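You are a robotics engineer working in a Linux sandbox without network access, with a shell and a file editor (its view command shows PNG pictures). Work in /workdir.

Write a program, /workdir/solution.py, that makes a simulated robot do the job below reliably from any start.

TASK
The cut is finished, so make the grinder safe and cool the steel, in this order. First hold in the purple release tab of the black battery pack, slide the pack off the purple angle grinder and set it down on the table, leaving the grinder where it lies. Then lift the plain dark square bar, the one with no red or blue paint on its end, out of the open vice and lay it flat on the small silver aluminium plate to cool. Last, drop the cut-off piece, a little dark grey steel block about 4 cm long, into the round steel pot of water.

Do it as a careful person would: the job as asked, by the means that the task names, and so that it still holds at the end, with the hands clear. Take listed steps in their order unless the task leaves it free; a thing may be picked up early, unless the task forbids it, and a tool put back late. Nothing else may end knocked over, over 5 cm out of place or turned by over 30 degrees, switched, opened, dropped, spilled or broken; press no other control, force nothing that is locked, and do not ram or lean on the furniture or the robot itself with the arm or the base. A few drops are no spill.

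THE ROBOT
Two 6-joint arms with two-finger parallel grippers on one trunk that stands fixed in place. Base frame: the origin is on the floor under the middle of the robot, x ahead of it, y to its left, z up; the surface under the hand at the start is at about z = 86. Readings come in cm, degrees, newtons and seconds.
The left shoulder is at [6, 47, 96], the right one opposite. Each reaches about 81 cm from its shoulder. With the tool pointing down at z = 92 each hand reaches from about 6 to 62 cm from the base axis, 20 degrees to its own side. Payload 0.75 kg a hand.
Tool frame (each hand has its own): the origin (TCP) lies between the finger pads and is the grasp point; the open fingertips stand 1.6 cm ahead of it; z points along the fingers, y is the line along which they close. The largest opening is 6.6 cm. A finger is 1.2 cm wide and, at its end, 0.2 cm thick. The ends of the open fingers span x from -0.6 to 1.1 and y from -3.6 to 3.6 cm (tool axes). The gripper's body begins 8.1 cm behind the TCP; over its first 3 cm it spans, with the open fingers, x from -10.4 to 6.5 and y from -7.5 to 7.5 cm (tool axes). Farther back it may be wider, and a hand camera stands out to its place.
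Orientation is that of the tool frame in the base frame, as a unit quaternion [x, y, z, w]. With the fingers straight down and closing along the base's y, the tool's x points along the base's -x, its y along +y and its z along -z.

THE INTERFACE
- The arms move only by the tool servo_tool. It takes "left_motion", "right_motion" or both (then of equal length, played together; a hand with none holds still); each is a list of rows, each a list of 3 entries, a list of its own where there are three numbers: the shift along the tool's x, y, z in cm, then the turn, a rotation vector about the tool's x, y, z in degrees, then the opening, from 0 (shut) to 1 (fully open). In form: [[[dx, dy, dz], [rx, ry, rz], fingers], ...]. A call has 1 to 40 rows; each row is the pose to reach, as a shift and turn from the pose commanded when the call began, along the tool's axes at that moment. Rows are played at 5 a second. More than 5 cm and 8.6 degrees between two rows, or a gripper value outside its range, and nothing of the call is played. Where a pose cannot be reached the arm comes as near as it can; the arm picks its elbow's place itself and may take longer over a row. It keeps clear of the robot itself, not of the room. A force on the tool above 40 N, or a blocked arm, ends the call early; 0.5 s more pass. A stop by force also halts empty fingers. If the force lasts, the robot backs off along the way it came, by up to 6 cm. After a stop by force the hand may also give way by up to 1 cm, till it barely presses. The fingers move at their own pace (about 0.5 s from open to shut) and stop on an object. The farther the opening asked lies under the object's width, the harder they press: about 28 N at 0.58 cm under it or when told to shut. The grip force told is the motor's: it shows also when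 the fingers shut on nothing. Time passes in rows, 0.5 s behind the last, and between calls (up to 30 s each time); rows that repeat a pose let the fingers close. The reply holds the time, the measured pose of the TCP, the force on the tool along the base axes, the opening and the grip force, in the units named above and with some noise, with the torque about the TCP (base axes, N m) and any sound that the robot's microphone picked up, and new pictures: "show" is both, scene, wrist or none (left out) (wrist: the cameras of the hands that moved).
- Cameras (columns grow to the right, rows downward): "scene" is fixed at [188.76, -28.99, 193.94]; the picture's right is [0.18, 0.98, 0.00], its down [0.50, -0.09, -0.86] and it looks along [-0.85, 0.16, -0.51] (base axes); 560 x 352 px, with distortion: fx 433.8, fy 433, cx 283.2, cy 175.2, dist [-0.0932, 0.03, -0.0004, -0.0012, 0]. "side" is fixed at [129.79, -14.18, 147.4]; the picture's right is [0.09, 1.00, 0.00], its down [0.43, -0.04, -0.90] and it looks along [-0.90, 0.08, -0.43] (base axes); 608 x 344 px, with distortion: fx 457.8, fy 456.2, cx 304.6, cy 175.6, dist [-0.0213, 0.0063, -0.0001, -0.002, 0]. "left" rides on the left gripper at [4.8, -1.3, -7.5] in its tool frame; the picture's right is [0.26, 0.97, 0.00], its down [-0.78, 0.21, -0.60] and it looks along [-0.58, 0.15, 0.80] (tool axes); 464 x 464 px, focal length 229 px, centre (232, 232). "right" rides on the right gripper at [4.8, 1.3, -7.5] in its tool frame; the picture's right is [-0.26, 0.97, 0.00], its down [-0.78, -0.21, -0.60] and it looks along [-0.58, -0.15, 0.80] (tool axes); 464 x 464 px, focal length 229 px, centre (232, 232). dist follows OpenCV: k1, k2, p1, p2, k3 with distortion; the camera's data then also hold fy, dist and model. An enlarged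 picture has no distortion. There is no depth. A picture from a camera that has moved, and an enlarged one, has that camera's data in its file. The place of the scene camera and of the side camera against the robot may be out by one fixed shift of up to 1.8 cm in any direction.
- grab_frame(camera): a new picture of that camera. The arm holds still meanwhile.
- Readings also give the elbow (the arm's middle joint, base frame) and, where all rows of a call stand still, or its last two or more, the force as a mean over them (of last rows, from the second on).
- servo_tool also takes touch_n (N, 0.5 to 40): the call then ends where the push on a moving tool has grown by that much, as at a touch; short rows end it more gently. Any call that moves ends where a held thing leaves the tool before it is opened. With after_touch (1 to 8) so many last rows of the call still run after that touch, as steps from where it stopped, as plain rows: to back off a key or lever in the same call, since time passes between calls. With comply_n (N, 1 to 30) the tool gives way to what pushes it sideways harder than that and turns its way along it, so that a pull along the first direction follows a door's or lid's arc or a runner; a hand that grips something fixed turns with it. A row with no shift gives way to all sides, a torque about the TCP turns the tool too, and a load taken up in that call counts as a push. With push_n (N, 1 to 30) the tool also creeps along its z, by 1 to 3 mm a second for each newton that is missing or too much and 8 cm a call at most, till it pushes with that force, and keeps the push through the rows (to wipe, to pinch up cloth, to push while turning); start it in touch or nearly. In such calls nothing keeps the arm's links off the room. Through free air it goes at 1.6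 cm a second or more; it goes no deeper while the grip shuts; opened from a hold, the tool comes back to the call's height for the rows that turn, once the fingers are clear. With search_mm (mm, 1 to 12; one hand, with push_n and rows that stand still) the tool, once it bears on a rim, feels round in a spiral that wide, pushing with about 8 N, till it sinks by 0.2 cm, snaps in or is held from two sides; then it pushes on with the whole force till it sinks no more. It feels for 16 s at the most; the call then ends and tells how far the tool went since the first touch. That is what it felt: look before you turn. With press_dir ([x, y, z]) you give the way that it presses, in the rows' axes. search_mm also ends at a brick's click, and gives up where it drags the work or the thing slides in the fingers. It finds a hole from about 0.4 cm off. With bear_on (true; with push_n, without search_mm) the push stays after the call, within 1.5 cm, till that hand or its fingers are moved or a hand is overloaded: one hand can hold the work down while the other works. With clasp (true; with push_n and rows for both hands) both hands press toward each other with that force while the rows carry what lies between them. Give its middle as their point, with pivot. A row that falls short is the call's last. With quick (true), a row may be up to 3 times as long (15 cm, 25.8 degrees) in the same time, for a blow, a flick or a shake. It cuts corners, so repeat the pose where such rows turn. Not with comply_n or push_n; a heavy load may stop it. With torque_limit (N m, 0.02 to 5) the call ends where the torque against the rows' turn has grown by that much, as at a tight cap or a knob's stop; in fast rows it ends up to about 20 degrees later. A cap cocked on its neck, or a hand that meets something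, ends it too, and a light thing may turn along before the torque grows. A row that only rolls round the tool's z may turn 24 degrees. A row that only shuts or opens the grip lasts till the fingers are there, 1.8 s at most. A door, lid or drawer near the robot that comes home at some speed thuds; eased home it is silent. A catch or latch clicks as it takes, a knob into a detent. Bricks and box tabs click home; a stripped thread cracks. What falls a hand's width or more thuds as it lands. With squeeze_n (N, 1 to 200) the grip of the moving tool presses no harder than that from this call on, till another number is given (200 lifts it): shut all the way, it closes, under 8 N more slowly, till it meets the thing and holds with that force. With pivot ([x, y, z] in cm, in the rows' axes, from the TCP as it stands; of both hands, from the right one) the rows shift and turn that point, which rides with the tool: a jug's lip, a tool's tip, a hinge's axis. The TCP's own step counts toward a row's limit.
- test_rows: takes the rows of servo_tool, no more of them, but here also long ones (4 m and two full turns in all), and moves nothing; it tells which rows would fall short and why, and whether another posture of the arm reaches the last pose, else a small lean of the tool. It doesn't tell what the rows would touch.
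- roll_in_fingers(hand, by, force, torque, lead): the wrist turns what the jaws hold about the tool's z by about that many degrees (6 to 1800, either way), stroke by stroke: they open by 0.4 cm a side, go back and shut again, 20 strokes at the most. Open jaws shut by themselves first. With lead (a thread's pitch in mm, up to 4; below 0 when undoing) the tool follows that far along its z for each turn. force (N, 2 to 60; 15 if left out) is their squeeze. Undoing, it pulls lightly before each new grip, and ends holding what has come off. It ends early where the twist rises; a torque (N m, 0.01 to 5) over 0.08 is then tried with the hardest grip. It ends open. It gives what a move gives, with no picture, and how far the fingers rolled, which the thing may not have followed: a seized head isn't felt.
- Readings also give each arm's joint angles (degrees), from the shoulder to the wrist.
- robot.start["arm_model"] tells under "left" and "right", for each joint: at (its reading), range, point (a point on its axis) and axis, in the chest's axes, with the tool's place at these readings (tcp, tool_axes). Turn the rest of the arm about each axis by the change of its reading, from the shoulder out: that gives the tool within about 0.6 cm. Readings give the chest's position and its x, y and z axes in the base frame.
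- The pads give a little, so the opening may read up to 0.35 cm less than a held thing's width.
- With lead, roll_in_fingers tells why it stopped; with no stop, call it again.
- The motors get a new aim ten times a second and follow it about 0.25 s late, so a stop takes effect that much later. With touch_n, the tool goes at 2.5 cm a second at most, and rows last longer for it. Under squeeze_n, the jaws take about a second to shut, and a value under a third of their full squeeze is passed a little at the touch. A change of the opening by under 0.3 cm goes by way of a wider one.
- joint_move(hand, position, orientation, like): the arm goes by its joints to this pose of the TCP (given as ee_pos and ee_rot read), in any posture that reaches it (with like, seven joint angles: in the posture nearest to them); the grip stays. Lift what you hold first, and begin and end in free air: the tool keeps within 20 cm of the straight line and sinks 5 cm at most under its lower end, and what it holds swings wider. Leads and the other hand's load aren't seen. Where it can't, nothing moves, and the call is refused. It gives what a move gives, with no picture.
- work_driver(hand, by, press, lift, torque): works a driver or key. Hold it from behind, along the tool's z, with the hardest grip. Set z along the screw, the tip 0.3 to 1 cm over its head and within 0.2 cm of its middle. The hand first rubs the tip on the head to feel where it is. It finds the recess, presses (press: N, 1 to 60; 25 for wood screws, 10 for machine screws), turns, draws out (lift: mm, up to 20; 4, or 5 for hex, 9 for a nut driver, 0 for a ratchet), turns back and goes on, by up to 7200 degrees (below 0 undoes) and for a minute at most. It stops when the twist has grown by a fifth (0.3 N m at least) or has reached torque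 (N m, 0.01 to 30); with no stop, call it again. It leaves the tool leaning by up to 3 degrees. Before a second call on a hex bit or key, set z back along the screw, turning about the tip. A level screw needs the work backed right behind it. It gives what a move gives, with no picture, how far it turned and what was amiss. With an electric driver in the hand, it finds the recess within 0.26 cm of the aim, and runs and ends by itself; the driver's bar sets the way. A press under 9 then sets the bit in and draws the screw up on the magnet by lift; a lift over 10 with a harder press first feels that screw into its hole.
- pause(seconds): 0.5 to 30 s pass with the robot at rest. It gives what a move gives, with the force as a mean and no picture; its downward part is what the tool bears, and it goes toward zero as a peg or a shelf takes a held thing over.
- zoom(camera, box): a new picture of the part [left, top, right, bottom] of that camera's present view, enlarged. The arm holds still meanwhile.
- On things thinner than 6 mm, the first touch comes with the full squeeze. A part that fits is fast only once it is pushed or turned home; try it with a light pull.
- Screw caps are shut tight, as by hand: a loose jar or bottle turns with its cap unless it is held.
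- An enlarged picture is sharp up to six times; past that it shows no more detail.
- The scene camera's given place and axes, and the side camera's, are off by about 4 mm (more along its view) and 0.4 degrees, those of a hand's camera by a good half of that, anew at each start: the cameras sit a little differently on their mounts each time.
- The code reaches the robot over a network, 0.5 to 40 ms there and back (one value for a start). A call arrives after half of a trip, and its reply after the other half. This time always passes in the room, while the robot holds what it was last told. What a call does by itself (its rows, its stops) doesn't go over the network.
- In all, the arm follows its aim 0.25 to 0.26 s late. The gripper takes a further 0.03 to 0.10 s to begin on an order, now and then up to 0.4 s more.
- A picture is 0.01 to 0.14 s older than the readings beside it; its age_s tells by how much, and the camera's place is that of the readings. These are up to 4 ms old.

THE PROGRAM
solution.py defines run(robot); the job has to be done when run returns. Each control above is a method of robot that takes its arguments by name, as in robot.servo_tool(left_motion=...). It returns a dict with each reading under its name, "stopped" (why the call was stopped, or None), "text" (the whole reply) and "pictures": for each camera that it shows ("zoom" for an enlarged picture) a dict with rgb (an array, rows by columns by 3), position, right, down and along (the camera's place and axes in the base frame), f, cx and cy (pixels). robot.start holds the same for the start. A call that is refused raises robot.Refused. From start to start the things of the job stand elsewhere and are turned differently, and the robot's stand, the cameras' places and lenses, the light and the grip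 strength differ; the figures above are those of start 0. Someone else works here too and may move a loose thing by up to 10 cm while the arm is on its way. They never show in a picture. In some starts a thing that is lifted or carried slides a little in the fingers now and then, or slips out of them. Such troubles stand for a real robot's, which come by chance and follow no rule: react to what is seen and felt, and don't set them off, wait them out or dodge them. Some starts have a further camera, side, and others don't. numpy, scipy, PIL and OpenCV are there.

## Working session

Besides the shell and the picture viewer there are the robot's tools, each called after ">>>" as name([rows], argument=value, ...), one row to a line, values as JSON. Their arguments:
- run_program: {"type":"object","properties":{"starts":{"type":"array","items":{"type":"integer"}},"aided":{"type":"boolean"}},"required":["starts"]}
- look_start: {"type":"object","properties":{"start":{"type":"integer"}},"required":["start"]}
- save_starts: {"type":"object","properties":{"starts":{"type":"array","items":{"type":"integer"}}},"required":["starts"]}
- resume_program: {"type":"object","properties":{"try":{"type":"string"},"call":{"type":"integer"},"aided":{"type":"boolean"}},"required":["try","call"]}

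Start 0 reads:
clock: 0.0
left_ee_pos: [30.05, 46.98, 117.1]
left_ee_rot: [-0.001, 1.0, 0.001, -0.005]
left_contact_force: [-1.0, 0.1, -0.3]
left_wrist_torque: [0.01, -0.06, -0.05]
left_gripper_width: 6.62
left_grip_force: 0.0
left_joint angles: [0.1, -18.3, 0.0, 87.4, -0.1, 111.5, 0.1]
left_elbow: [2.05, 47.41, 126.29]
right_ee_pos: [29.97, -18.9, 117.7]
right_ee_rot: [-0.001, 1.0, -0.004, -0.004]
right_contact_force: [0.2, -0.1, 0.1]
right_wrist_torque: [-0.02, 0.03, -0.01]
right_gripper_width: 6.61
right_grip_force: 0.1
right_joint angles: [49.5, 7.8, 0.0, 57.0, 0.2, 115.8, 49.4]
right_elbow: [12.59, -39.55, 125.04]
chest position: [0.0, -0.0, 96.01]
chest axes: [[1.0, 0.0, 0.0], [0.0, 1.0, 0.0], [0.0, 0.0, 1.0]]
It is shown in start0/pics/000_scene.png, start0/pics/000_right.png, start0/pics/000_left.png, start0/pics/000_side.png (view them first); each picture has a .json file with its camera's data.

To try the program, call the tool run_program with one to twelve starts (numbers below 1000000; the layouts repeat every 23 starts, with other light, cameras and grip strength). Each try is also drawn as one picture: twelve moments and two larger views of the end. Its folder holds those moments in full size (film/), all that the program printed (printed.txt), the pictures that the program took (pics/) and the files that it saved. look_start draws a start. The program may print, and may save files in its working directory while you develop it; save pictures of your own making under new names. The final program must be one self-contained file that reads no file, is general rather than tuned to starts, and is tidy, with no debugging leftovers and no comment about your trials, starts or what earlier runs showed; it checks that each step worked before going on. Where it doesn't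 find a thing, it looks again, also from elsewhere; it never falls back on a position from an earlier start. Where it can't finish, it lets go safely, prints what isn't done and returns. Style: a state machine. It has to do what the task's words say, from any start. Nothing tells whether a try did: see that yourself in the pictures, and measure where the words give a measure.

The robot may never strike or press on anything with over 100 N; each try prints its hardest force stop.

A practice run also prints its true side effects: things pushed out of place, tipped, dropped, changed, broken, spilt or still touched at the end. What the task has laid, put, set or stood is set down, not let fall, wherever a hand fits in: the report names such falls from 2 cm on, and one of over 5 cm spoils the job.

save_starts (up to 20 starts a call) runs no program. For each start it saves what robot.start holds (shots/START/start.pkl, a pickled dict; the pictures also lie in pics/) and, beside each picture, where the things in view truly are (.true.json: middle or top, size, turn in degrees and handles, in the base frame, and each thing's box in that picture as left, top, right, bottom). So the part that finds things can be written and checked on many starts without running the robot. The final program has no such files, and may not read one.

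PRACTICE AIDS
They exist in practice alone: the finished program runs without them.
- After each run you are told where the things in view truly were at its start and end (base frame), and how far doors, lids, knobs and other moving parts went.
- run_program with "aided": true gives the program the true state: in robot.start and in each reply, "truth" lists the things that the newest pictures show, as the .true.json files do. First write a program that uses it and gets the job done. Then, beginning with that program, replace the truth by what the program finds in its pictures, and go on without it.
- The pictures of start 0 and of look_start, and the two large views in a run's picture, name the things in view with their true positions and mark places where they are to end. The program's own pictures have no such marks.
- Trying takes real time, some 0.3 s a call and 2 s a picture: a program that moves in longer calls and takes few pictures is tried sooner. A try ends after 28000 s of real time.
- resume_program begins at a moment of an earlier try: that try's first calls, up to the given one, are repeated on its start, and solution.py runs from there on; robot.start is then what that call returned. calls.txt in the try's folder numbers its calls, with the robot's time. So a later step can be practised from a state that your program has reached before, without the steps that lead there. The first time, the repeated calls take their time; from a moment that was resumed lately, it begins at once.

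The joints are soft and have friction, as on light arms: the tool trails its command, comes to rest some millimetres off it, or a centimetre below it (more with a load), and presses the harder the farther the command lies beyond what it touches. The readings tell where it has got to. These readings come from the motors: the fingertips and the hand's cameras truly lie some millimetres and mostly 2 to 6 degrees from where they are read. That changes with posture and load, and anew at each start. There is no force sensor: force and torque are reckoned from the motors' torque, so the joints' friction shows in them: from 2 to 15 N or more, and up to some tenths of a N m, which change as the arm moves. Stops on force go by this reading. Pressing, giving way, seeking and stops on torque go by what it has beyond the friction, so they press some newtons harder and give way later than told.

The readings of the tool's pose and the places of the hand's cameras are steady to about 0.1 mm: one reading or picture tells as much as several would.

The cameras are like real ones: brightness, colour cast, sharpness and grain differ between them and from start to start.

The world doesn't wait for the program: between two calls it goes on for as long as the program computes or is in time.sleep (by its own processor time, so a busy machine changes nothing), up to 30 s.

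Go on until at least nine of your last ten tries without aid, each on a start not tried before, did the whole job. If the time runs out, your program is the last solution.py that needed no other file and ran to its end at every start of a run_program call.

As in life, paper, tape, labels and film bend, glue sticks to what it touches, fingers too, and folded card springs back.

```bash
cd /workdir; ls -laR . | head -50; nproc; python3 -c "import numpy, scipy, cv2, PIL; print(numpy.__version__, scipy.__version__, cv2.__version__, PIL.__version__)"; python3 --version; pip list 2>/dev/null
```

```text
.:
total 16
drwxr-xr-x  4 agent agent 4096 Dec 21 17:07 .
drwxr-xr-x 22 root  root  4096 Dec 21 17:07 ..
drwxr-xr-x  2 agent agent 4096 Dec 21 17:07 pics
drwxr-xr-x  3 agent agent 4096 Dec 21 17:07 start0

./pics:
total 8
drwxr-xr-x 2 agent agent 4096 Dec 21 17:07 .
drwxr-xr-x 4 agent agent 4096 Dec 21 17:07 ..

./start0:
total 12
drwxr-xr-x 3 agent agent 4096 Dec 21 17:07 .
drwxr-xr-x 4 agent agent 4096 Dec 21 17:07 ..
drwxr-xr-x 2 agent agent 4096 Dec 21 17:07 pics

./start0/pics:
total 1076
drwxr-xr-x 2 agent agent   4096 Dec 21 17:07 .
drwxr-xr-x 3 agent agent   4096 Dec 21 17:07 ..
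-rw-r--r-- 1 agent agent    195 Jan  1  1970 000_left.json
-rw-r--r-- 1 agent agent 253552 Jan  1  1970 000_left.png
-rw-r--r-- 1 agent agent    198 Jan  1  1970 000_right.json
-rw-r--r-- 1 agent agent 291597 Jan  1  1970 000_right.png
-rw-r--r-- 1 agent agent    275 Jan  1  1970 000_scene.json
-rw-r--r-- 1 agent agent 253614 Jan  1  1970 000_scene.png
-rw-r--r-- 1 agent agent    274 Jan  1  1970 000_side.json
-rw-r--r-- 1 agent agent 272150 Jan  1  1970 000_side.png
2
2.3.5 1.16.1 4.12.0 12.3.0
Python 3.13.15
```

View /workdir/start0/pics/000_scene.png

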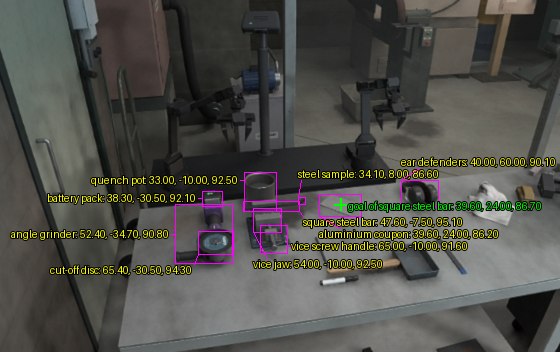

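View /workdir/start0/pics/000_right.png

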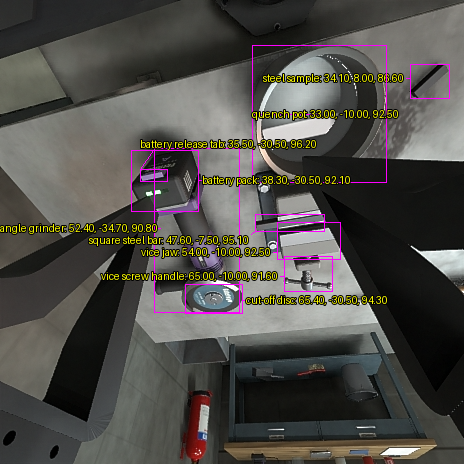

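View /workdir/start0/pics/000_left.png

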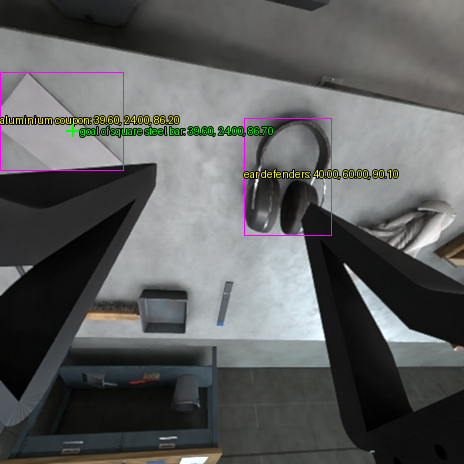

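View /workdir/start0/pics/000_side.png

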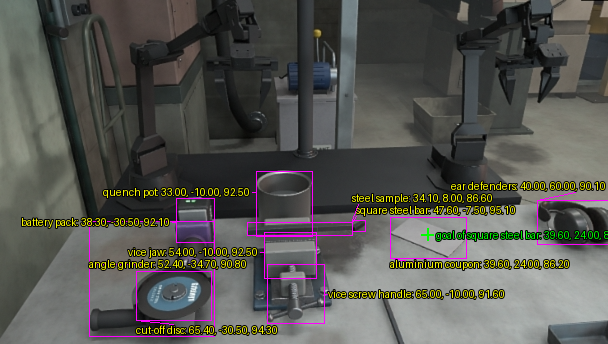

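>>> save_starts(starts=[0,1,2,3,4,5,6,7,8,9,10,11,12,13,14,15,16,17,18,19])

```text
shots/0: start.pkl, pics/000_scene.true.json, pics/000_right.true.json, pics/000_left.true.json, pics/000_side.true.json
shots/1: start.pkl, pics/000_scene.true.json, pics/000_right.true.json, pics/000_left.true.json, pics/000_side.true.json
shots/2: start.pkl, pics/000_scene.true.json, pics/000_right.true.json, pics/000_left.true.json, pics/000_side.true.json
shots/3: start.pkl, pics/000_scene.true.json, pics/000_right.true.json, pics/000_left.true.json, pics/000_side.true.json
shots/4: start.pkl, pics/000_scene.true.json, pics/000_right.true.json, pics/000_left.true.json, pics/000_side.true.json
shots/5: start.pkl, pics/000_scene.true.json, pics/000_right.true.json, pics/000_left.true.json, pics/000_side.true.json
shots/6: start.pkl, pics/000_scene.true.json, pics/000_right.true.json, pics/000_left.true.json, pics/000_side.true.json
shots/7: start.pkl, pics/000_scene.true.json, pics/000_right.true.json, pics/000_left.true.json, pics/000_side.true.json
shots/8: start.pkl, pics/000_scene.true.json, pics/000_right.true.json, pics/000_left.true.json, pics/000_side.true.json
shots/9: start.pkl, pics/000_scene.true.json, pics/000_right.true.json, pics/000_left.true.json, pics/000_side.true.json
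shots/10: start.pkl, pics/000_scene.true.json, pics/000_right.true.json, pics/000_left.true.json, pics/000_side.true.json
shots/11: start.pkl, pics/000_scene.true.json, pics/000_right.true.json, pics/000_left.true.json, pics/000_side.true.json
shots/12: start.pkl, pics/000_scene.true.json, pics/000_right.true.json, pics/000_left.true.json, pics/000_side.true.json
shots/13: start.pkl, pics/000_scene.true.json, pics/000_right.true.json, pics/000_left.true.json, pics/000_side.true.json
shots/14: start.pkl, pics/000_scene.true.json, pics/000_right.true.json, pics/000_left.true.json, pics/000_side.true.json
shots/15: start.pkl, pics/000_scene.true.json, pics/000_right.true.json, pics/000_left.true.json, pics/000_side.true.json
shots/16: start.pkl, pics/000_scene.true.json, pics/000_right.true.json, pics/000_left.true.json, pics/000_side.true.json
shots/17: start.pkl, pics/000_scene.true.json, pics/000_right.true.json, pics/000_left.true.json, pics/000_side.true.json
shots/18: start.pkl, pics/000_scene.true.json, pics/000_right.true.json, pics/000_left.true.json, pics/000_side.true.json
shots/19: start.pkl, pics/000_scene.true.json, pics/000_right.true.json, pics/000_left.true.json, pics/000_side.true.json
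```

```bash
cd /workdir; cat start0/pics/*.json; ls -R shots | head -40
```

```text
{"position": [25.39, 45.65, 124.67], "right": [-0.2577, 0.9662, 0.0029], "down": [0.7802, 0.2064, 0.5905], "along": [0.5699, 0.1544, -0.807], "f": 228.6, "cx": 232.0, "cy": 232.0, "age_s": 0.038}{"position": [25.3, -17.65, 125.25], "right": [0.2537, 0.9672, -0.0086], "down": [0.7806, -0.1995, 0.5924], "along": [0.5712, -0.1569, -0.8056], "f": 228.6, "cx": 232.0, "cy": 232.0, "age_s": 0.022}{"position": [188.76, -28.99, 193.94], "right": [0.1797, 0.9837, 0.0], "down": [0.4972, -0.0908, -0.8629], "along": [-0.8488, 0.1551, -0.5054], "f": 433.8, "cx": 283.2, "cy": 175.2, "fy": 433.0, "dist": [-0.0932, 0.03, -0.0004, -0.0012, 0], "model": "radial", "age_s": 0.049}{"position": [129.79, -14.18, 147.4], "right": [0.0885, 0.9961, 0.0], "down": [0.4282, -0.038, -0.9029], "along": [-0.8994, 0.0799, -0.4298], "f": 457.8, "cx": 304.6, "cy": 175.6, "fy": 456.2, "dist": [-0.0213, 0.0063, -0.0001, -0.002, 0], "model": "radial", "age_s": 0.072}shots:
0
1
10
11
12
13
14
15
16
17
18
19
2
3
4
5
6
7
8
9

shots/0:
pics
start.pkl

shots/0/pics:
000_left.json
000_left.png
000_left.true.json
000_right.json
000_right.png
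000_right.true.json
000_scene.json
000_scene.png
000_scene.true.json
000_side.json
000_side.png
000_side.true.json
```

>>> save_starts(starts=[20,21,22])

```text
shots/20: start.pkl, pics/000_scene.true.json, pics/000_right.true.json, pics/000_left.true.json, pics/000_side.true.json
shots/21: start.pkl, pics/000_scene.true.json, pics/000_right.true.json, pics/000_left.true.json, pics/000_side.true.json
shots/22: start.pkl, pics/000_scene.true.json, pics/000_right.true.json, pics/000_left.true.json, pics/000_side.true.json
```

```bash
cd /workdir; cat shots/0/pics/000_scene.true.json; echo; cat shots/0/pics/000_right.true.json; echo; python3 -c "
import pickle
s=pickle.load(open('shots/0/start.pkl','rb'))
for k,v in s.items():
    if k=='pictures':
        for c,p in v.items(): print(c,{a:(b if a!='rgb' else b.shape) for a,b in p.items()})
    else: print(k,':',v)
"
```

```text
{"time_s": 0.0, "things": [{"name": "angle grinder", "centre": [52.4, -34.7, 90.8], "size": [33.0, 21.0, 9.6], "yaw": 0.0, "tilt": 0, "foot_top_z": [86.0, 95.6], "box": [175, 204, 232, 263]}, {"name": "square steel bar", "centre": [47.6, -7.5, 95.1], "size": [22.0, 1.2, 1.2], "yaw": 90.0, "tilt": 0, "foot_top_z": [94.5, 95.7], "box": [243, 201, 299, 211]}, {"name": "aluminium coupon", "centre": [39.6, 24.0, 86.2], "size": [15.0, 10.0, 0.4], "yaw": 44.0, "tilt": 0, "foot_top_z": [86.0, 86.4], "box": [319, 194, 361, 216]}, {"name": "steel sample", "centre": [34.1, 8.0, 86.6], "size": [4.0, 1.2, 1.2], "yaw": -49.0, "tilt": 0, "foot_top_z": [86.0, 87.2], "box": [298, 197, 305, 204]}, {"name": "quench pot", "centre": [33.0, -10.0, 92.5], "size": [13.0, 12.7, 13.0], "yaw": 90.0, "tilt": 0, "foot_top_z": [86.0, 99.0], "box": [244, 172, 276, 211]}, {"name": "battery release tab", "centre": [35.5, -30.5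, 96.2], "handles": [[35.2, -30.5, 96.5]], "moves": "turns", "axis": [0.0, 1.0, 0.0], "pivot": [35.6, -30.5, 95.0], "now": -0.0, "shut_open": [0.0, 14.0]}, {"name": "battery pack", "centre": [38.3, -30.5, 92.1], "size": [5.2, 7.2, 10.5], "yaw": 0.0, "tilt": 0, "foot_top_z": [86.9, 97.4], "box": [202, 191, 222, 206]}, {"name": "ear defenders", "centre": [40.0, 60.0, 90.1], "size": [12.6, 19.1, 8.2], "yaw": 90.0, "tilt": 0, "foot_top_z": [86.0, 94.2], "handles": [[31.0, 60.0, 87.7]], "box": [401, 180, 438, 206]}, {"name": "vice jaw", "centre": [54.0, -10.0, 92.5], "moves": "slides", "axis": [1.0, 0.0, 0.0], "now": 3.0, "shut_open": [0.0, 3.2], "box": [253, 208, 281, 232]}, {"name": "cut-off disc", "centre": [65.4, -30.5, 94.3], "moves": "turns", "axis": [0.0, 0.0, 1.0], "pivot": [65.4, -30.5, 94.4], "now": 0.0, "shut_open": [0.0, 360.0], "box": [198, 231, 233, 254]}, {"name": "vice screw handle", "centre": [65.0, -10.0, 91.6], "handles": [[68.2, -10.0, 91.6]], "moves": "turns", "axis": [1.0, 0.0, 0.0], "pivot": [68.2, -10.0, 91.6], "now": 2700.0, "shut_open": [0.0, 2880.0], "box": [260, 225, 287, 253]}]}
{"time_s": 0.0, "things": [{"name": "angle grinder", "centre": [52.4, -34.7, 90.8], "size": [33.0, 21.0, 9.6], "yaw": 0.0, "tilt": 0, "foot_top_z": [86.0, 95.6], "box": [154, 148, 239, 312]}, {"name": "square steel bar", "centre": [47.6, -7.5, 95.1], "size": [22.0, 1.2, 1.2], "yaw": 90.0, "tilt": 0, "foot_top_z": [94.5, 95.7], "box": [255, 214, 324, 231]}, {"name": "aluminium coupon", "centre": [39.6, 24.0, 86.2], "size": [15.0, 10.0, 0.4], "yaw": 44.0, "tilt": 0, "foot_top_z": [86.0, 86.4]}, {"name": "steel sample", "centre": [34.1, 8.0, 86.6], "size": [4.0, 1.2, 1.2], "yaw": -49.0, "tilt": 0, "foot_top_z": [86.0, 87.2], "box": [410, 64, 449, 98]}, {"name": "quench pot",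 "centre": [33.0, -10.0, 92.5], "size": [13.0, 12.7, 13.0], "yaw": 90.0, "tilt": 0, "foot_top_z": [86.0, 99.0], "box": [252, 45, 386, 182]}, {"name": "battery release tab", "centre": [35.5, -30.5, 96.2], "handles": [[35.2, -30.5, 96.5]], "moves": "turns", "axis": [0.0, 1.0, 0.0], "pivot": [35.6, -30.5, 95.0], "now": -0.0, "shut_open": [0.0, 14.0], "box": [140, 169, 167, 181]}, {"name": "battery pack", "centre": [38.3, -30.5, 92.1], "size": [5.2, 7.2, 10.5], "yaw": 0.0, "tilt": 0, "foot_top_z": [86.9, 97.4], "box": [131, 150, 198, 211]}, {"name": "ear defenders", "centre": [40.0, 60.0, 90.1], "size": [12.6, 19.1, 8.2], "yaw": 90.0, "tilt": 0, "foot_top_z": [86.0, 94.2], "handles": [[31.0, 60.0, 87.7]]}, {"name": "vice jaw", "centre": [54.0, -10.0, 92.5], "moves": "slides", "axis": [1.0, 0.0, 0.0], "now": 3.0, "shut_open": [0.0, 3.2], "box": [277, 222, 340, 259]}, {"name": "cut-off disc", "centre": [65.4, -30.5, 94.3], "moves": "turns", "axis": [0.0, 0.0, 1.0], "pivot": [65.4, -30.5, 94.4], "now": 0.0, "shut_open": [0.0, 360.0], "box": [185, 284, 242, 313]}, {"name": "vice screw handle", "centre": [65.0, -10.0, 91.6], "handles": [[68.2, -10.0, 91.6]], "moves": "turns", "axis": [1.0, 0.0, 0.0], "pivot": [68.2, -10.0, 91.6], "now": 2700.0, "shut_open": [0.0, 2880.0], "box": [284, 256, 332, 291]}]}
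stopped : None
text : clock: 0.0
left_ee_pos: [30.05, 46.98, 117.1]
left_ee_rot: [-0.001, 1.0, 0.001, -0.005]
left_contact_force: [-1.0, 0.1, -0.3]
left_wrist_torque: [0.01, -0.06, -0.05]
left_gripper_width: 6.62
left_grip_force: 0.0
left_joint angles: [0.1, -18.3, 0.0, 87.4, -0.1, 111.5, 0.1]
left_elbow: [2.05, 47.41, 126.29]
right_ee_pos: [29.97, -18.9, 117.7]
right_ee_rot: [-0.001, 1.0, -0.004, -0.004]
right_contact_force: [0.2, -0.1, 0.1]
right_wrist_torque: [-0.02, 0.03, -0.01]
right_gripper_width: 6.61
right_grip_force: 0.1
right_joint angles: [49.5, 7.8, 0.0, 57.0, 0.2, 115.8, 49.4]
right_elbow: [12.59, -39.55, 125.04]
chest position: [0.0, -0.0, 96.01]
chest axes: [[1.0, 0.0, 0.0], [0.0, 1.0, 0.0], [0.0, 0.0, 1.0]]
clock : 0.0
left_ee_pos : [30.05, 46.98, 117.1]
left_ee_rot : [-0.001, 1.0, 0.001, -0.005]
left_contact_force : [-1.0, 0.1, -0.3]
left_wrist_torque : [0.01, -0.06, -0.05]
left_gripper_width : 6.62
left_grip_force : 0.0
left_joint angles : [0.1, -18.3, 0.0, 87.4, -0.1, 111.5, 0.1]
left_elbow : [2.05, 47.41, 126.29]
right_ee_pos : [29.97, -18.9, 117.7]
right_ee_rot : [-0.001, 1.0, -0.004, -0.004]
right_contact_force : [0.2, -0.1, 0.1]
right_wrist_torque : [-0.02, 0.03, -0.01]
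right_gripper_width : 6.61
right_grip_force : 0.1
right_joint angles : [49.5, 7.8, 0.0, 57.0, 0.2, 115.8, 49.4]
right_elbow : [12.59, -39.55, 125.04]
chest position : [0.0, -0.0, 96.01]
chest axes : [[1.0, 0.0, 0.0], [0.0, 1.0, 0.0], [0.0, 0.0, 1.0]]
scene {'position': array([188.76, -28.99, 193.94]), 'right': array([0.1797, 0.9837, 0.    ]), 'down': array([ 0.4972, -0.0908, -0.8629]), 'along': array([-0.8488,  0.1551, -0.5054]), 'f': 433.8, 'cx': 283.2, 'cy': 175.2, 'fy': 433.0, 'dist': array([-0.0932,  0.03  , -0.0004, -0.0012,  0.    ]), 'model': 'radial', 'age_s': 0.049, 'rgb': (352, 560, 3)}
right {'position': array([ 25.3 , -17.65, 125.25]), 'right': array([ 0.2537,  0.9672, -0.0086]), 'down': array([ 0.7806, -0.1995,  0.5924]), 'along': array([ 0.5712, -0.1569, -0.8056]), 'f': 228.6, 'cx': 232.0, 'cy': 232.0, 'age_s': 0.022, 'rgb': (464, 464, 3)}
left {'position': array([ 25.39,  45.65, 124.67]), 'right': array([-0.2577,  0.9662,  0.0029]), 'down': array([0.7802, 0.2064, 0.5905]), 'along': array([ 0.5699,  0.1544, -0.807 ]), 'f': 228.6, 'cx': 232.0, 'cy': 232.0, 'age_s': 0.038, 'rgb': (464, 464, 3)}
side {'position': array([129.79, -14.18, 147.4 ]), 'right': array([0.0885, 0.9961, 0.    ]), 'down': array([ 0.4282, -0.038 , -0.9029]), 'along': array([-0.8994,  0.0799, -0.4298]), 'f': 457.8, 'cx': 304.6, 'cy': 175.6, 'fy': 456.2, 'dist': array([-0.0213,  0.0063, -0.0001, -0.002 ,  0.    ]), 'model': 'radial', 'age_s': 0.072, 'rgb': (344, 608, 3)}
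arm_model : {'left': {'at': [0.1, -18.33, 0.0, 87.39, -0.07, 111.48, 0.11], 'range': [[-175.0, 175.0], [-104.0, 70.0], [0.0, 0.0], [2.0, 178.0], [-175.0, 175.0], [-105.0, 126.0], [-175.0, 175.0]], 'point': [[6.0, 47.0, -4.81], [6.0, 47.0, 0.0], [6.0, 47.0, 0.0], [2.22, 47.01, 30.35], [20.89, 46.97, 37.5], [30.23, 46.96, 41.07], [30.14, 46.97, 30.6]], 'axis': [[0.0, 0.0, -1.0], [0.0018, 1.0, 0.0], [0.0, 0.0, 0.0], [0.0018, 1.0, 0.0], [-0.9339, 0.0017, -0.3575], [0.0014, 1.0, 0.0011], [0.0094, -0.0011, 1.0]], 'slides': [False, False, False, False, False, False, False], 'tcp': [30.05, 46.98, 21.1], 'tool_axes': [[-1.0, -0.0014, 0.0086], [-0.0014, 1.0, 0.0011], [-0.0086, 0.0011, -1.0]]}, 'right': {'at': [49.49, 7.83, 0.0, 57.0, 0.15, 115.78, 49.38], 'range': [[-175.0, 175.0], [-104.0, 70.0], [0.0, 0.0], [2.0, 178.0], [-175.0, 175.0], [-105.0, 126.0], [-175.0, 175.0]], 'point': [[6.0, -47.0, -4.8], [6.0, -47.0, 0.0], [6.0, -47.0, 0.0], [12.49, -39.41, 28.91], [24.24, -25.65, 37.42], [30.12, -18.77, 41.67], [30.03, -18.83, 31.2]], 'axis': [[0.0, 0.0, 1.0], [-0.7603, 0.6496, 0.0], [0.0, 0.0, 0.0], [-0.7603, 0.6496, 0.0], [0.5879, 0.6881, 0.4254], [-0.761, 0.6487, 0.0024], [-0.0087, -0.0065, -0.9999]], 'slides': [False, False, False, False, False, False, False], 'tcp': [29.96, -18.9, 21.7], 'tool_axes': [[-1.0, -0.0021, 0.0079], [-0.0022, 1.0, -0.0064], [-0.0079, -0.0065, -0.9999]]}}
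```

```bash
cd /workdir; cat > dumptruth.py <<'E'
import json,pickle,glob,sys
for i in range(23):
    s=pickle.load(open(f'shots/{i}/start.pkl','rb'))
    T={}
    for f in glob.glob(f'shots/{i}/pics/*.true.json'):
        for t in json.load(open(f))['things']: T[t['name']]=t
    print('==',i,'L',s['left_ee_pos'],'R',s['right_ee_pos'],'chest',s['chest position'],s['arm_model']['left']['point'][1],s['arm_model']['right']['point'][1], 'scene',s['pictures']['scene']['position'],'side',s['pictures'].get('side',{}).get('position'))
    for n,t in T.items():
        print('   ',n,t['centre'],t.get('size',''),t.get('yaw',''),t.get('axis',''),t.get('foot_top_z',''), t.get('now',''))
E
python3 dumptruth.py
```

```text
== 0 L [30.05, 46.98, 117.1] R [29.97, -18.9, 117.7] chest [0.0, -0.0, 96.01] [6.0, 47.0, 0.0] [6.0, -47.0, 0.0] scene [188.76 -28.99 193.94] side [129.79 -14.18 147.4 ]
    angle grinder [52.4, -34.7, 90.8] [33.0, 21.0, 9.6] 0.0  [86.0, 95.6] 
    square steel bar [47.6, -7.5, 95.1] [22.0, 1.2, 1.2] 90.0  [94.5, 95.7] 
    aluminium coupon [39.6, 24.0, 86.2] [15.0, 10.0, 0.4] 44.0  [86.0, 86.4] 
    steel sample [34.1, 8.0, 86.6] [4.0, 1.2, 1.2] -49.0  [86.0, 87.2] 
    quench pot [33.0, -10.0, 92.5] [13.0, 12.7, 13.0] 90.0  [86.0, 99.0] 
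    battery release tab [35.5, -30.5, 96.2]   [0.0, 1.0, 0.0]  -0.0
    battery pack [38.3, -30.5, 92.1] [5.2, 7.2, 10.5] 0.0  [86.9, 97.4] 
    ear defenders [40.0, 60.0, 90.1] [12.6, 19.1, 8.2] 90.0  [86.0, 94.2] 
    vice jaw [54.0, -10.0, 92.5]   [1.0, 0.0, 0.0]  3.0
    cut-off disc [65.4, -30.5, 94.3]   [0.0, 0.0, 1.0]  0.0
    vice screw handle [65.0, -10.0, 91.6]   [1.0, 0.0, 0.0]  2700.0
== 1 L [30.06, 47.05, 117.55] R [27.27, -22.67, 117.8] chest [-0.01, -0.03, 96.01] [6.0, 47.0, 0.0] [6.0, -47.0, 0.0] scene [110.1  -34.8  169.13] side [ 49.24  98.29 128.98]
    angle grinder [52.4, -34.7, 90.8] [33.0, 21.0, 9.6] 0.0  [86.0, 95.6] 
    square steel bar [47.6, -7.5, 95.1] [22.0, 1.2, 1.2] 90.0  [94.5, 95.7] 
    aluminium coupon [53.0, 28.3, 86.2] [15.0, 10.0, 0.4] -53.0  [86.0, 86.4] 
    steel sample [30.8, 10.0, 86.6] [4.0, 1.2, 1.2] 132.0  [86.0, 87.2] 
    quench pot [33.0, -10.0, 92.5] [13.0, 12.7, 13.0] 90.0  [86.0, 99.0] 
    battery release tab [35.5, -30.5, 96.2]   [0.0, 1.0, 0.0]  -0.0
    battery pack [38.3, -30.5, 92.1] [5.2, 7.2, 10.5] 0.0  [86.9, 97.4] 
    ear defenders [40.0, 60.0, 90.1] [12.6, 19.1, 8.2] 90.0  [86.0, 94.2] 
    vice jaw [54.0, -10.0, 92.5]   [1.0, 0.0, 0.0]  3.0
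== 2 L [27.29, 10.0, 117.66] R [25.92, -13.09, 117.75] chest [0.0, -0.01, 95.99] [6.0, 47.0, 0.0] [6.0, -47.0, 0.0] scene [114.34 -23.14 160.65] side [ 74.46 119.02 139.11]
    angle grinder [52.4, -29.7, 90.8] [33.0, 21.0, 9.6] 0.0  [86.0, 95.6] 
    square steel bar [47.6, -2.5, 95.1] [22.0, 1.2, 1.2] 90.0  [94.5, 95.7] 
    aluminium coupon [42.8, 28.5, 86.2] [15.0, 10.0, 0.4] -66.0  [86.0, 86.4] 
    steel sample [39.0, 14.8, 86.6] [4.0, 1.2, 1.2] 155.0  [86.0, 87.2] 
    quench pot [33.0, -5.0, 92.5] [13.0, 12.7, 13.0] 90.0  [86.0, 99.0] 
    battery release tab [35.5, -25.5, 96.2]   [0.0, 1.0, 0.0]  -0.0
    battery pack [38.3, -25.5, 92.1] [5.2, 7.2, 10.5] 0.0  [86.9, 97.4] 
    vice jaw [54.0, -5.0, 92.5]   [1.0, 0.0, 0.0]  3.0
== 3 L [27.08, 10.43, 117.64] R [25.63, -13.69, 117.71] chest [-0.01, -0.0, 96.0] [6.0, 47.0, 0.0] [6.0, -47.0, 0.0] scene [ 97.7  -28.03 172.52] side [ 71.39  81.13 129.9 ]
    angle grinder [52.4, -24.7, 90.8] [33.0, 21.0, 9.6] 0.0  [86.0, 95.6] 
    square steel bar [47.6, 2.5, 95.1] [22.0, 1.2, 1.2] 90.0  [94.5, 95.7] 
    aluminium coupon [38.4, 27.3, 86.2] [15.0, 10.0, 0.4] 172.0  [86.0, 86.4] 
    steel sample [38.4, 10.5, 86.6] [4.0, 1.2, 1.2] 120.0  [86.0, 87.2] 
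    quench pot [33.0, 0.0, 92.5] [13.0, 12.7, 13.0] 90.0  [86.0, 99.0] 
    battery release tab [35.5, -20.5, 96.2]   [0.0, 1.0, 0.0]  -0.0
    battery pack [38.3, -20.5, 92.1] [5.2, 7.2, 10.5] 0.0  [86.9, 97.4] 
    vice jaw [54.0, 0.0, 92.5]   [1.0, 0.0, 0.0]  3.0
== 4 L [26.55, 11.79, 117.7] R [27.24, -10.08, 117.6] chest [-0.02, -0.01, 96.0] [6.0, 47.0, 0.0] [6.0, -47.0, 0.0] scene [105.72 -31.36 164.77] side [105.52  66.52 125.42]
    angle grinder [52.4, -24.7, 90.8] [33.0, 21.0, 9.6] 0.0  [86.0, 95.6] 
    square steel bar [47.6, 2.5, 95.1] [22.0, 1.2, 1.2] 90.0  [94.5, 95.7] 
    aluminium coupon [43.1, 33.2, 86.2] [15.0, 10.0, 0.4] 97.0  [86.0, 86.4] 
    steel sample [35.0, 15.3, 86.6] [4.0, 1.2, 1.2] -30.0  [86.0, 87.2] 
    quench pot [33.0, 0.0, 92.5] [13.0, 12.7, 13.0] 90.0  [86.0, 99.0] 
    battery release tab [35.5, -20.5, 96.2]   [0.0, 1.0, 0.0]  -0.0
    battery pack [38.3, -20.5, 92.1] [5.2, 7.2, 10.5] 0.0  [86.9, 97.4] 
    vice jaw [54.0, 0.0, 92.5]   [1.0, 0.0, 0.0]  3.0
    grinder switch [54.6, -23.9, 89.6]   [1.0, 0.0, 0.0]  0.0
== 5 L [27.26, 10.06, 117.7] R [26.44, -11.95, 117.62] chest [0.01, 0.01, 96.02] [6.0, 47.0, 0.0] [6.0, -47.0, 0.0] scene [116.5  -30.27 205.31] side [ 97.03  71.93 126.63]
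    angle grinder [52.4, -24.7, 90.8] [33.0, 21.0, 9.6] 0.0  [86.0, 95.6] 
    square steel bar [47.6, 2.5, 95.1] [22.0, 1.2, 1.2] 90.0  [94.5, 95.7] 
    aluminium coupon [42.0, 30.0, 86.2] [15.0, 10.0, 0.4] -53.0  [86.0, 86.4] 
    steel sample [30.9, 12.7, 86.6] [4.0, 1.2, 1.2] 156.0  [86.0, 87.2] 
    quench pot [33.0, 0.0, 92.5] [13.0, 12.7, 13.0] 90.0  [86.0, 99.0] 
    battery release tab [35.5, -20.5, 96.2]   [0.0, 1.0, 0.0]  -0.0
    battery pack [38.3, -20.5, 92.1] [5.2, 7.2, 10.5] 0.0  [86.9, 97.4] 
    vice jaw [54.0, 0.0, 92.5]   [1.0, 0.0, 0.0]  3.0
    grinder switch [54.6, -23.9, 89.6]   [1.0, 0.0, 0.0]  0.0
== 6 L [30.0, 46.99, 117.39] R [26.81, -11.16, 117.71] chest [-0.01, 0.02, 96.0] [6.0, 47.0, 0.0] [6.0, -47.0, 0.0] scene [123.89  17.31 207.82] side [160.76   4.35 156.09]
    angle grinder [52.4, -24.7, 90.8] [33.0, 21.0, 9.6] 0.0  [86.0, 95.6] 
    square steel bar [47.6, 2.5, 95.1] [22.0, 1.2, 1.2] 90.0  [94.5, 95.7] 
    aluminium coupon [48.0, 21.3, 86.2] [15.0, 10.0, 0.4] -54.0  [86.0, 86.4] 
    steel sample [36.9, 11.1, 86.6] [4.0, 1.2, 1.2] -76.0  [86.0, 87.2] 
    quench pot [33.0, 0.0, 92.5] [13.0, 12.7, 13.0] 90.0  [86.0, 99.0] 
    battery release tab [35.5, -20.5, 96.2]   [0.0, 1.0, 0.0]  -0.0
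    battery pack [38.3, -20.5, 92.1] [5.2, 7.2, 10.5] 0.0  [86.9, 97.4] 
    ear defenders [40.0, 70.0, 90.1] [12.6, 19.1, 8.2] 90.0  [86.0, 94.2] 
    vice jaw [54.0, 0.0, 92.5]   [1.0, 0.0, 0.0]  3.0
== 7 L [30.02, 46.99, 117.39] R [30.22, -18.56, 117.68] chest [0.01, 0.0, 96.0] [6.0, 47.0, 0.0] [6.0, -47.0, 0.0] scene [153.34  -4.78 171.3 ] side [ 74.92  86.35 147.05]
    angle grinder [52.4, -24.7, 90.8] [33.0, 21.0, 9.6] 0.0  [86.0, 95.6] 
    square steel bar [47.6, 2.5, 95.1] [22.0, 1.2, 1.2] 90.0  [94.5, 95.7] 
    aluminium coupon [37.0, 24.1, 86.2] [15.0, 10.0, 0.4] -167.0  [86.0, 86.4] 
    steel sample [38.0, 10.1, 86.6] [4.0, 1.2, 1.2] 66.0  [86.0, 87.2] 
    quench pot [33.0, 0.0, 92.5] [13.0, 12.7, 13.0] 90.0  [86.0, 99.0] 
    battery release tab [35.5, -20.5, 96.2]   [0.0, 1.0, 0.0]  -0.0
    battery pack [38.3, -20.5, 92.1] [5.2, 7.2, 10.5] 0.0  [86.9, 97.4] 
    grinder switch [54.6, -23.9, 89.6]   [1.0, 0.0, 0.0]  0.0
    ear defenders [40.0, 70.0, 90.1] [12.6, 19.1, 8.2] 90.0  [86.0, 94.2] 
    vice jaw [54.0, 0.0, 92.5]   [1.0, 0.0, 0.0]  3.0
    cut-off disc [65.4, -20.5, 94.3]   [0.0, 0.0, 1.0]  0.0
== 8 L [27.18, 10.25, 117.63] R [25.8, -13.25, 117.75] chest [-0.0, 0.01, 95.99] [6.0, 47.0, 0.0] [6.0, -47.0, 0.0] scene [113.11  13.46 165.65] side [162.3  -20.52 136.78]
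    angle grinder [52.4, -24.7, 90.8] [33.0, 21.0, 9.6] 0.0  [86.0, 95.6] 
    square steel bar [47.6, 2.5, 95.1] [22.0, 1.2, 1.2] 90.0  [94.5, 95.7] 
    aluminium coupon [39.0, 33.5, 86.2] [15.0, 10.0, 0.4] 140.0  [86.0, 86.4] 
    steel sample [38.2, 12.7, 86.6] [4.0, 1.2, 1.2] -120.0  [86.0, 87.2] 
    quench pot [33.0, 0.0, 92.5] [13.0, 12.7, 13.0] 90.0  [86.0, 99.0] 
    battery release tab [35.5, -20.5, 96.2]   [0.0, 1.0, 0.0]  -0.0
    battery pack [38.3, -20.5, 92.1] [5.2, 7.2, 10.5] 0.0  [86.9, 97.4] 
    vice jaw [54.0, 0.0, 92.5]   [1.0, 0.0, 0.0]  3.0
== 9 L [30.01, 47.01, 117.44] R [26.83, -11.15, 117.68] chest [0.0, 0.01, 95.99] [6.0, 47.0, 0.0] [6.0, -47.0, 0.0] scene [113.08 -32.59 155.7 ] side [195.83 -15.36 172.57]
    angle grinder [52.4, -24.7, 90.8] [33.0, 21.0, 9.6] 0.0  [86.0, 95.6] 
    square steel bar [47.6, 2.5, 95.1] [22.0, 1.2, 1.2] 90.0  [94.5, 95.7] 
    aluminium coupon [41.9, 35.0, 86.2] [15.0, 10.0, 0.4] 85.0  [86.0, 86.4] 
    steel sample [29.8, 12.6, 86.6] [4.0, 1.2, 1.2] -42.0  [86.0, 87.2] 
    quench pot [33.0, 0.0, 92.5] [13.0, 12.7, 13.0] 90.0  [86.0, 99.0] 
    battery release tab [35.5, -20.5, 96.2]   [0.0, 1.0, 0.0]  -0.0
    battery pack [38.3, -20.5, 92.1] [5.2, 7.2, 10.5] 0.0  [86.9, 97.4] 
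    ear defenders [40.0, 70.0, 90.1] [12.6, 19.1, 8.2] 90.0  [86.0, 94.2] 
    vice jaw [54.0, 0.0, 92.5]   [1.0, 0.0, 0.0]  3.0
== 10 L [30.02, 47.07, 117.41] R [28.7, -20.76, 117.72] chest [-0.01, 0.0, 96.01] [6.0, 47.0, 0.0] [6.0, -47.0, 0.0] scene [156.11 -16.08 173.16] side [131.38  29.6  132.48]
    angle grinder [52.4, -34.7, 90.8] [33.0, 21.0, 9.6] 0.0  [86.0, 95.6] 
    square steel bar [47.6, -7.5, 95.1] [22.0, 1.2, 1.2] 90.0  [94.5, 95.7] 
    aluminium coupon [51.2, 21.6, 86.2] [15.0, 10.0, 0.4] 50.0  [86.0, 86.4] 
    steel sample [33.5, 15.0, 86.6] [4.0, 1.2, 1.2] 58.0  [86.0, 87.2] 
    quench pot [33.0, -10.0, 92.5] [13.0, 12.7, 13.0] 90.0  [86.0, 99.0] 
    battery release tab [35.5, -30.5, 96.2]   [0.0, 1.0, 0.0]  -0.0
    battery pack [38.3, -30.5, 92.1] [5.2, 7.2, 10.5] 0.0  [86.9, 97.4] 
    ear defenders [40.0, 60.0, 90.1] [12.6, 19.1, 8.2] 90.0  [86.0, 94.2] 
    vice jaw [54.0, -10.0, 92.5]   [1.0, 0.0, 0.0]  3.0
    cut-off disc [65.4, -30.5, 94.3]   [0.0, 0.0, 1.0]  0.0
== 11 L [26.97, 10.75, 117.6] R [26.33, -12.08, 117.63] chest [-0.0, 0.01, 96.0] [6.0, 47.0, 0.0] [6.0, -47.0, 0.0] scene [ 37.31  80.12 158.71] side [ 88.59 114.67 141.49]
    angle grinder [52.4, -24.7, 90.8] [33.0, 21.0, 9.6] 0.0  [86.0, 95.6] 
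    square steel bar [47.6, 2.5, 95.1] [22.0, 1.2, 1.2] 90.0  [94.5, 95.7] 
    aluminium coupon [52.6, 30.9, 86.2] [15.0, 10.0, 0.4] 92.0  [86.0, 86.4] 
    steel sample [43.9, 9.5, 86.6] [4.0, 1.2, 1.2] -50.0  [86.0, 87.2] 
    quench pot [33.0, 0.0, 92.5] [13.0, 12.7, 13.0] 90.0  [86.0, 99.0] 
    battery release tab [35.5, -20.5, 96.2]   [0.0, 1.0, 0.0]  -0.0
    battery pack [38.3, -20.5, 92.1] [5.2, 7.2, 10.5] 0.0  [86.9, 97.4] 
    vice jaw [54.0, 0.0, 92.5]   [1.0, 0.0, 0.0]  3.0
== 12 L [30.06, 47.03, 117.47] R [30.18, -18.59, 117.7] chest [-0.0, -0.0, 95.99] [6.0, 47.0, 0.0] [6.0, -47.0, 0.0] scene [109.2   37.77 173.  ] side [ 87.76  87.82 131.06]
    angle grinder [57.4, -29.7, 90.8] [33.0, 21.0, 9.6] 0.0  [86.0, 95.6] 
    square steel bar [52.6, -2.5, 95.1] [22.0, 1.2, 1.2] 90.0  [94.5, 95.7] 
    aluminium coupon [57.8, 27.7, 86.2] [15.0, 10.0, 0.4] 113.0  [86.0, 86.4] 
    steel sample [34.9, 5.7, 86.6] [4.0, 1.2, 1.2] 18.0  [86.0, 87.2] 
    quench pot [38.0, -5.0, 92.5] [13.0, 12.7, 13.0] 90.0  [86.0, 99.0] 
    battery release tab [40.5, -25.5, 96.2]   [0.0, 1.0, 0.0]  -0.0
    battery pack [43.3, -25.5, 92.1] [5.2, 7.2, 10.5] 0.0  [86.9, 97.4] 
    ear defenders [45.0, 65.0, 90.1] [12.6, 19.1, 8.2] 90.0  [86.0, 94.2] 
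    vice jaw [59.0, -5.0, 92.5]   [1.0, 0.0, 0.0]  3.0
== 13 L [26.26, 12.38, 117.71] R [25.31, -14.18, 117.64] chest [-0.01, -0.01, 95.98] [6.0, 47.0, 0.0] [6.0, -47.0, 0.0] scene [ 92.51  38.77 178.36] side [128.19   0.8  138.54]
    angle grinder [52.4, -24.7, 90.8] [33.0, 21.0, 9.6] 0.0  [86.0, 95.6] 
    square steel bar [47.6, 2.5, 95.1] [22.0, 1.2, 1.2] 90.0  [94.5, 95.7] 
    aluminium coupon [58.5, 34.2, 86.2] [15.0, 10.0, 0.4] 68.0  [86.0, 86.4] 
    steel sample [36.0, 9.5, 86.6] [4.0, 1.2, 1.2] 161.0  [86.0, 87.2] 
    quench pot [33.0, 0.0, 92.5] [13.0, 12.7, 13.0] 90.0  [86.0, 99.0] 
    battery release tab [35.5, -20.5, 96.2]   [0.0, 1.0, 0.0]  -0.0
    battery pack [38.3, -20.5, 92.1] [5.2, 7.2, 10.5] 0.0  [86.9, 97.4] 
    vice jaw [54.0, 0.0, 92.5]   [1.0, 0.0, 0.0]  3.0
    grinder switch [54.6, -23.9, 89.6]   [1.0, 0.0, 0.0]  0.0
== 14 L [30.02, 46.99, 117.1] R [26.1, -12.7, 117.61] chest [0.01, -0.0, 95.99] [6.0, 47.0, 0.0] [6.0, -47.0, 0.0] scene [108.06 -18.25 170.71] side [ 90.04  82.99 133.89]
    angle grinder [52.4, -24.7, 90.8] [33.0, 21.0, 9.6] 0.0  [86.0, 95.6] 
    square steel bar [47.6, 2.5, 95.1] [22.0, 1.2, 1.2] 90.0  [94.5, 95.7] 
    aluminium coupon [49.0, 19.1, 86.2] [15.0, 10.0, 0.4] -37.0  [86.0, 86.4] 
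    steel sample [30.0, 9.9, 86.6] [4.0, 1.2, 1.2] -120.0  [86.0, 87.2] 
    quench pot [33.0, 0.0, 92.5] [13.0, 12.7, 13.0] 90.0  [86.0, 99.0] 
    battery release tab [35.5, -20.5, 96.2]   [0.0, 1.0, 0.0]  -0.0
    battery pack [38.3, -20.5, 92.1] [5.2, 7.2, 10.5] 0.0  [86.9, 97.4] 
    ear defenders [40.0, 70.0, 90.1] [12.6, 19.1, 8.2] 90.0  [86.0, 94.2] 
    vice jaw [54.0, 0.0, 92.5]   [1.0, 0.0, 0.0]  3.0
== 15 L [26.25, 12.39, 117.63] R [26.21, -12.36, 117.7] chest [-0.0, -0.01, 96.0] [6.0, 47.0, 0.0] [6.0, -47.0, 0.0] scene [183.48  -4.45 188.81] side [122.87  14.02 137.85]
    angle grinder [52.4, -24.7, 90.8] [33.0, 21.0, 9.6] 0.0  [86.0, 95.6] 
    square steel bar [47.6, 2.5, 95.1] [22.0, 1.2, 1.2] 90.0  [94.5, 95.7] 
    aluminium coupon [60.9, 27.0, 86.2] [15.0, 10.0, 0.4] 179.0  [86.0, 86.4] 
    steel sample [43.8, 17.7, 86.6] [4.0, 1.2, 1.2] -163.0  [86.0, 87.2] 
    quench pot [33.0, 0.0, 92.5] [13.0, 12.7, 13.0] 90.0  [86.0, 99.0] 
    battery release tab [35.5, -20.5, 96.2]   [0.0, 1.0, 0.0]  -0.0
    battery pack [38.3, -20.5, 92.1] [5.2, 7.2, 10.5] 0.0  [86.9, 97.4] 
    vice jaw [54.0, 0.0, 92.5]   [1.0, 0.0, 0.0]  3.0
== 16 L [26.1, 12.71, 117.65] R [27.31, -9.87, 117.61] chest [-0.01, 0.01, 95.99] [6.0, 47.0, 0.0] [6.0, -47.0, 0.0] scene [ 43.34  64.27 183.38] side [156.95  29.1  154.24]
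    angle grinder [52.4, -19.7, 90.8] [33.0, 21.0, 9.6] 0.0  [86.0, 95.6] 
    square steel bar [47.6, 7.5, 95.1] [22.0, 1.2, 1.2] 90.0  [94.5, 95.7] 
    aluminium coupon [45.1, 37.1, 86.2] [15.0, 10.0, 0.4] -103.0  [86.0, 86.4] 
    steel sample [29.2, 22.2, 86.6] [4.0, 1.2, 1.2] -120.0  [86.0, 87.2] 
    quench pot [33.0, 5.0, 92.5] [13.0, 12.7, 13.0] 90.0  [86.0, 99.0] 
    battery release tab [35.5, -15.5, 96.2]   [0.0, 1.0, 0.0]  -0.0
    battery pack [38.3, -15.5, 92.1] [5.2, 7.2, 10.5] 0.0  [86.9, 97.4] 
    vice jaw [54.0, 5.0, 92.5]   [1.0, 0.0, 0.0]  3.0
    grinder switch [54.6, -18.9, 89.6]   [1.0, 0.0, 0.0]  0.0
    cut-off disc [65.4, -15.5, 94.3]   [0.0, 0.0, 1.0]  0.0
== 17 L [30.04, 47.01, 117.36] R [29.1, -20.26, 117.76] chest [-0.02, -0.0, 96.01] [6.0, 47.0, 0.0] [6.0, -47.0, 0.0] scene [119.59  25.01 162.23] side [121.41 -40.55 146.56]
    angle grinder [52.4, -34.7, 90.8] [33.0, 21.0, 9.6] 0.0  [86.0, 95.6] 
    square steel bar [47.6, -7.5, 95.1] [22.0, 1.2, 1.2] 90.0  [94.5, 95.7] 
    aluminium coupon [43.4, 26.2, 86.2] [15.0, 10.0, 0.4] -173.0  [86.0, 86.4] 
    steel sample [35.3, 11.2, 86.6] [4.0, 1.2, 1.2] 116.0  [86.0, 87.2] 
    quench pot [33.0, -10.0, 92.5] [13.0, 12.7, 13.0] 90.0  [86.0, 99.0] 
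    battery release tab [35.5, -30.5, 96.2]   [0.0, 1.0, 0.0]  -0.0
    battery pack [38.3, -30.5, 92.1] [5.2, 7.2, 10.5] 0.0  [86.9, 97.4] 
    ear defenders [40.0, 60.0, 90.1] [12.6, 19.1, 8.2] 90.0  [86.0, 94.2] 
    vice jaw [54.0, -10.0, 92.5]   [1.0, 0.0, 0.0]  3.0
    cut-off disc [65.4, -30.5, 94.3]   [0.0, 0.0, 1.0]  0.0
== 18 L [30.01, 46.98, 117.48] R [28.66, -20.89, 117.75] chest [0.01, 0.0, 95.99] [6.0, 47.0, 0.0] [6.0, -47.0, 0.0] scene [103.2   27.33 180.79] side [120.77 -44.05 144.03]
    angle grinder [52.4, -34.7, 90.8] [33.0, 21.0, 9.6] 0.0  [86.0, 95.6] 
    square steel bar [47.6, -7.5, 95.1] [22.0, 1.2, 1.2] 90.0  [94.5, 95.7] 
    aluminium coupon [49.4, 27.5, 86.2] [15.0, 10.0, 0.4] -165.0  [86.0, 86.4] 
    steel sample [34.0, 12.5, 86.6] [4.0, 1.2, 1.2] -51.0  [86.0, 87.2] 
    quench pot [33.0, -10.0, 92.5] [13.0, 12.7, 13.0] 90.0  [86.0, 99.0] 
    battery release tab [35.5, -30.5, 96.2]   [0.0, 1.0, 0.0]  -0.0
    battery pack [38.3, -30.5, 92.1] [5.2, 7.2, 10.5] 0.0  [86.9, 97.4] 
    ear defenders [40.0, 60.0, 90.1] [12.6, 19.1, 8.2] 90.0  [86.0, 94.2] 
    vice jaw [54.0, -10.0, 92.5]   [1.0, 0.0, 0.0]  3.0
== 19 L [30.05, 46.94, 117.52] R [29.77, -19.29, 117.69] chest [-0.0, -0.01, 96.0] [6.0, 47.0, 0.0] [6.0, -47.0, 0.0] scene [159.37 -15.06 171.91] side [ 71.55  96.08 125.71]
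    angle grinder [57.4, -29.7, 90.8] [33.0, 21.0, 9.6] 0.0  [86.0, 95.6] 
    square steel bar [52.6, -2.5, 95.1] [22.0, 1.2, 1.2] 90.0  [94.5, 95.7] 
    aluminium coupon [59.6, 20.8, 86.2] [15.0, 10.0, 0.4] 173.0  [86.0, 86.4] 
    steel sample [49.1, 9.5, 86.6] [4.0, 1.2, 1.2] -138.0  [86.0, 87.2] 
    quench pot [38.0, -5.0, 92.5] [13.0, 12.7, 13.0] 90.0  [86.0, 99.0] 
    battery release tab [40.5, -25.5, 96.2]   [0.0, 1.0, 0.0]  -0.0
    battery pack [43.3, -25.5, 92.1] [5.2, 7.2, 10.5] 0.0  [86.9, 97.4] 
    ear defenders [45.0, 65.0, 90.1] [12.6, 19.1, 8.2] 90.0  [86.0, 94.2] 
    vice jaw [59.0, -5.0, 92.5]   [1.0, 0.0, 0.0]  3.0
== 20 L [25.89, 13.21, 117.64] R [30.05, -47.03, 115.8] chest [-0.0, -0.0, 96.0] [6.0, 47.0, 0.0] [6.0, -47.0, 0.0] scene [112.24 -28.44 158.44] side [125.85  20.22 126.76]
    angle grinder [52.4, -19.7, 90.8] [33.0, 21.0, 9.6] 0.0  [86.0, 95.6] 
    square steel bar [47.6, 7.5, 95.1] [22.0, 1.2, 1.2] 90.0  [94.5, 95.7] 
    aluminium coupon [43.6, 31.0, 86.2] [15.0, 10.0, 0.4] 127.0  [86.0, 86.4] 
    steel sample [35.4, 15.7, 86.6] [4.0, 1.2, 1.2] -70.0  [86.0, 87.2] 
    quench pot [33.0, 5.0, 92.5] [13.0, 12.7, 13.0] 90.0  [86.0, 99.0] 
    vice jaw [54.0, 5.0, 92.5]   [1.0, 0.0, 0.0]  3.0
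    battery pack [38.3, -15.5, 92.1] [5.2, 7.2, 10.5] 0.0  [86.9, 97.4] 
== 21 L [30.05, 47.05, 117.39] R [29.92, -19.01, 117.69] chest [-0.01, -0.01, 96.03] [6.0, 47.0, 0.0] [6.0, -47.0, 0.0] scene [ 44.21  60.97 188.5 ] side [129.06 -17.32 147.33]
    angle grinder [52.4, -34.7, 90.8] [33.0, 21.0, 9.6] 0.0  [86.0, 95.6] 
    square steel bar [47.6, -7.5, 95.1] [22.0, 1.2, 1.2] 90.0  [94.5, 95.7] 
    aluminium coupon [55.7, 25.1, 86.2] [15.0, 10.0, 0.4] -6.0  [86.0, 86.4] 
    steel sample [33.0, 0.0, 86.6] [4.0, 1.2, 1.2] 162.0  [86.0, 87.2] 
    quench pot [33.0, -10.0, 92.5] [13.0, 12.7, 13.0] 90.0  [86.0, 99.0] 
    battery release tab [35.5, -30.5, 96.2]   [0.0, 1.0, 0.0]  -0.0
    battery pack [38.3, -30.5, 92.1] [5.2, 7.2, 10.5] 0.0  [86.9, 97.4] 
    ear defenders [40.0, 60.0, 90.1] [12.6, 19.1, 8.2] 90.0  [86.0, 94.2] 
    vice jaw [54.0, -10.0, 92.5]   [1.0, 0.0, 0.0]  3.0
    cut-off disc [65.4, -30.5, 94.3]   [0.0, 0.0, 1.0]  0.0
    vice screw handle [65.0, -10.0, 91.6]   [1.0, 0.0, 0.0]  2700.0
== 22 L [26.9, 10.96, 117.67] R [25.7, -13.51, 117.69] chest [0.0, -0.01, 95.99] [6.0, 47.0, 0.0] [6.0, -47.0, 0.0] scene [227.2  -23.45 215.78] side [157.79   9.58 155.77]
    angle grinder [52.4, -24.7, 90.8] [33.0, 21.0, 9.6] 0.0  [86.0, 95.6] 
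    square steel bar [47.6, 2.5, 95.1] [22.0, 1.2, 1.2] 90.0  [94.5, 95.7] 
    aluminium coupon [60.1, 31.0, 86.2] [15.0, 10.0, 0.4] 118.0  [86.0, 86.4] 
    steel sample [32.6, 18.2, 86.6] [4.0, 1.2, 1.2] -165.0  [86.0, 87.2] 
    quench pot [33.0, 0.0, 92.5] [13.0, 12.7, 13.0] 90.0  [86.0, 99.0] 
    battery release tab [35.5, -20.5, 96.2]   [0.0, 1.0, 0.0]  -0.0
    battery pack [38.3, -20.5, 92.1] [5.2, 7.2, 10.5] 0.0  [86.9, 97.4] 
    vice jaw [54.0, 0.0, 92.5]   [1.0, 0.0, 0.0]  3.0
```

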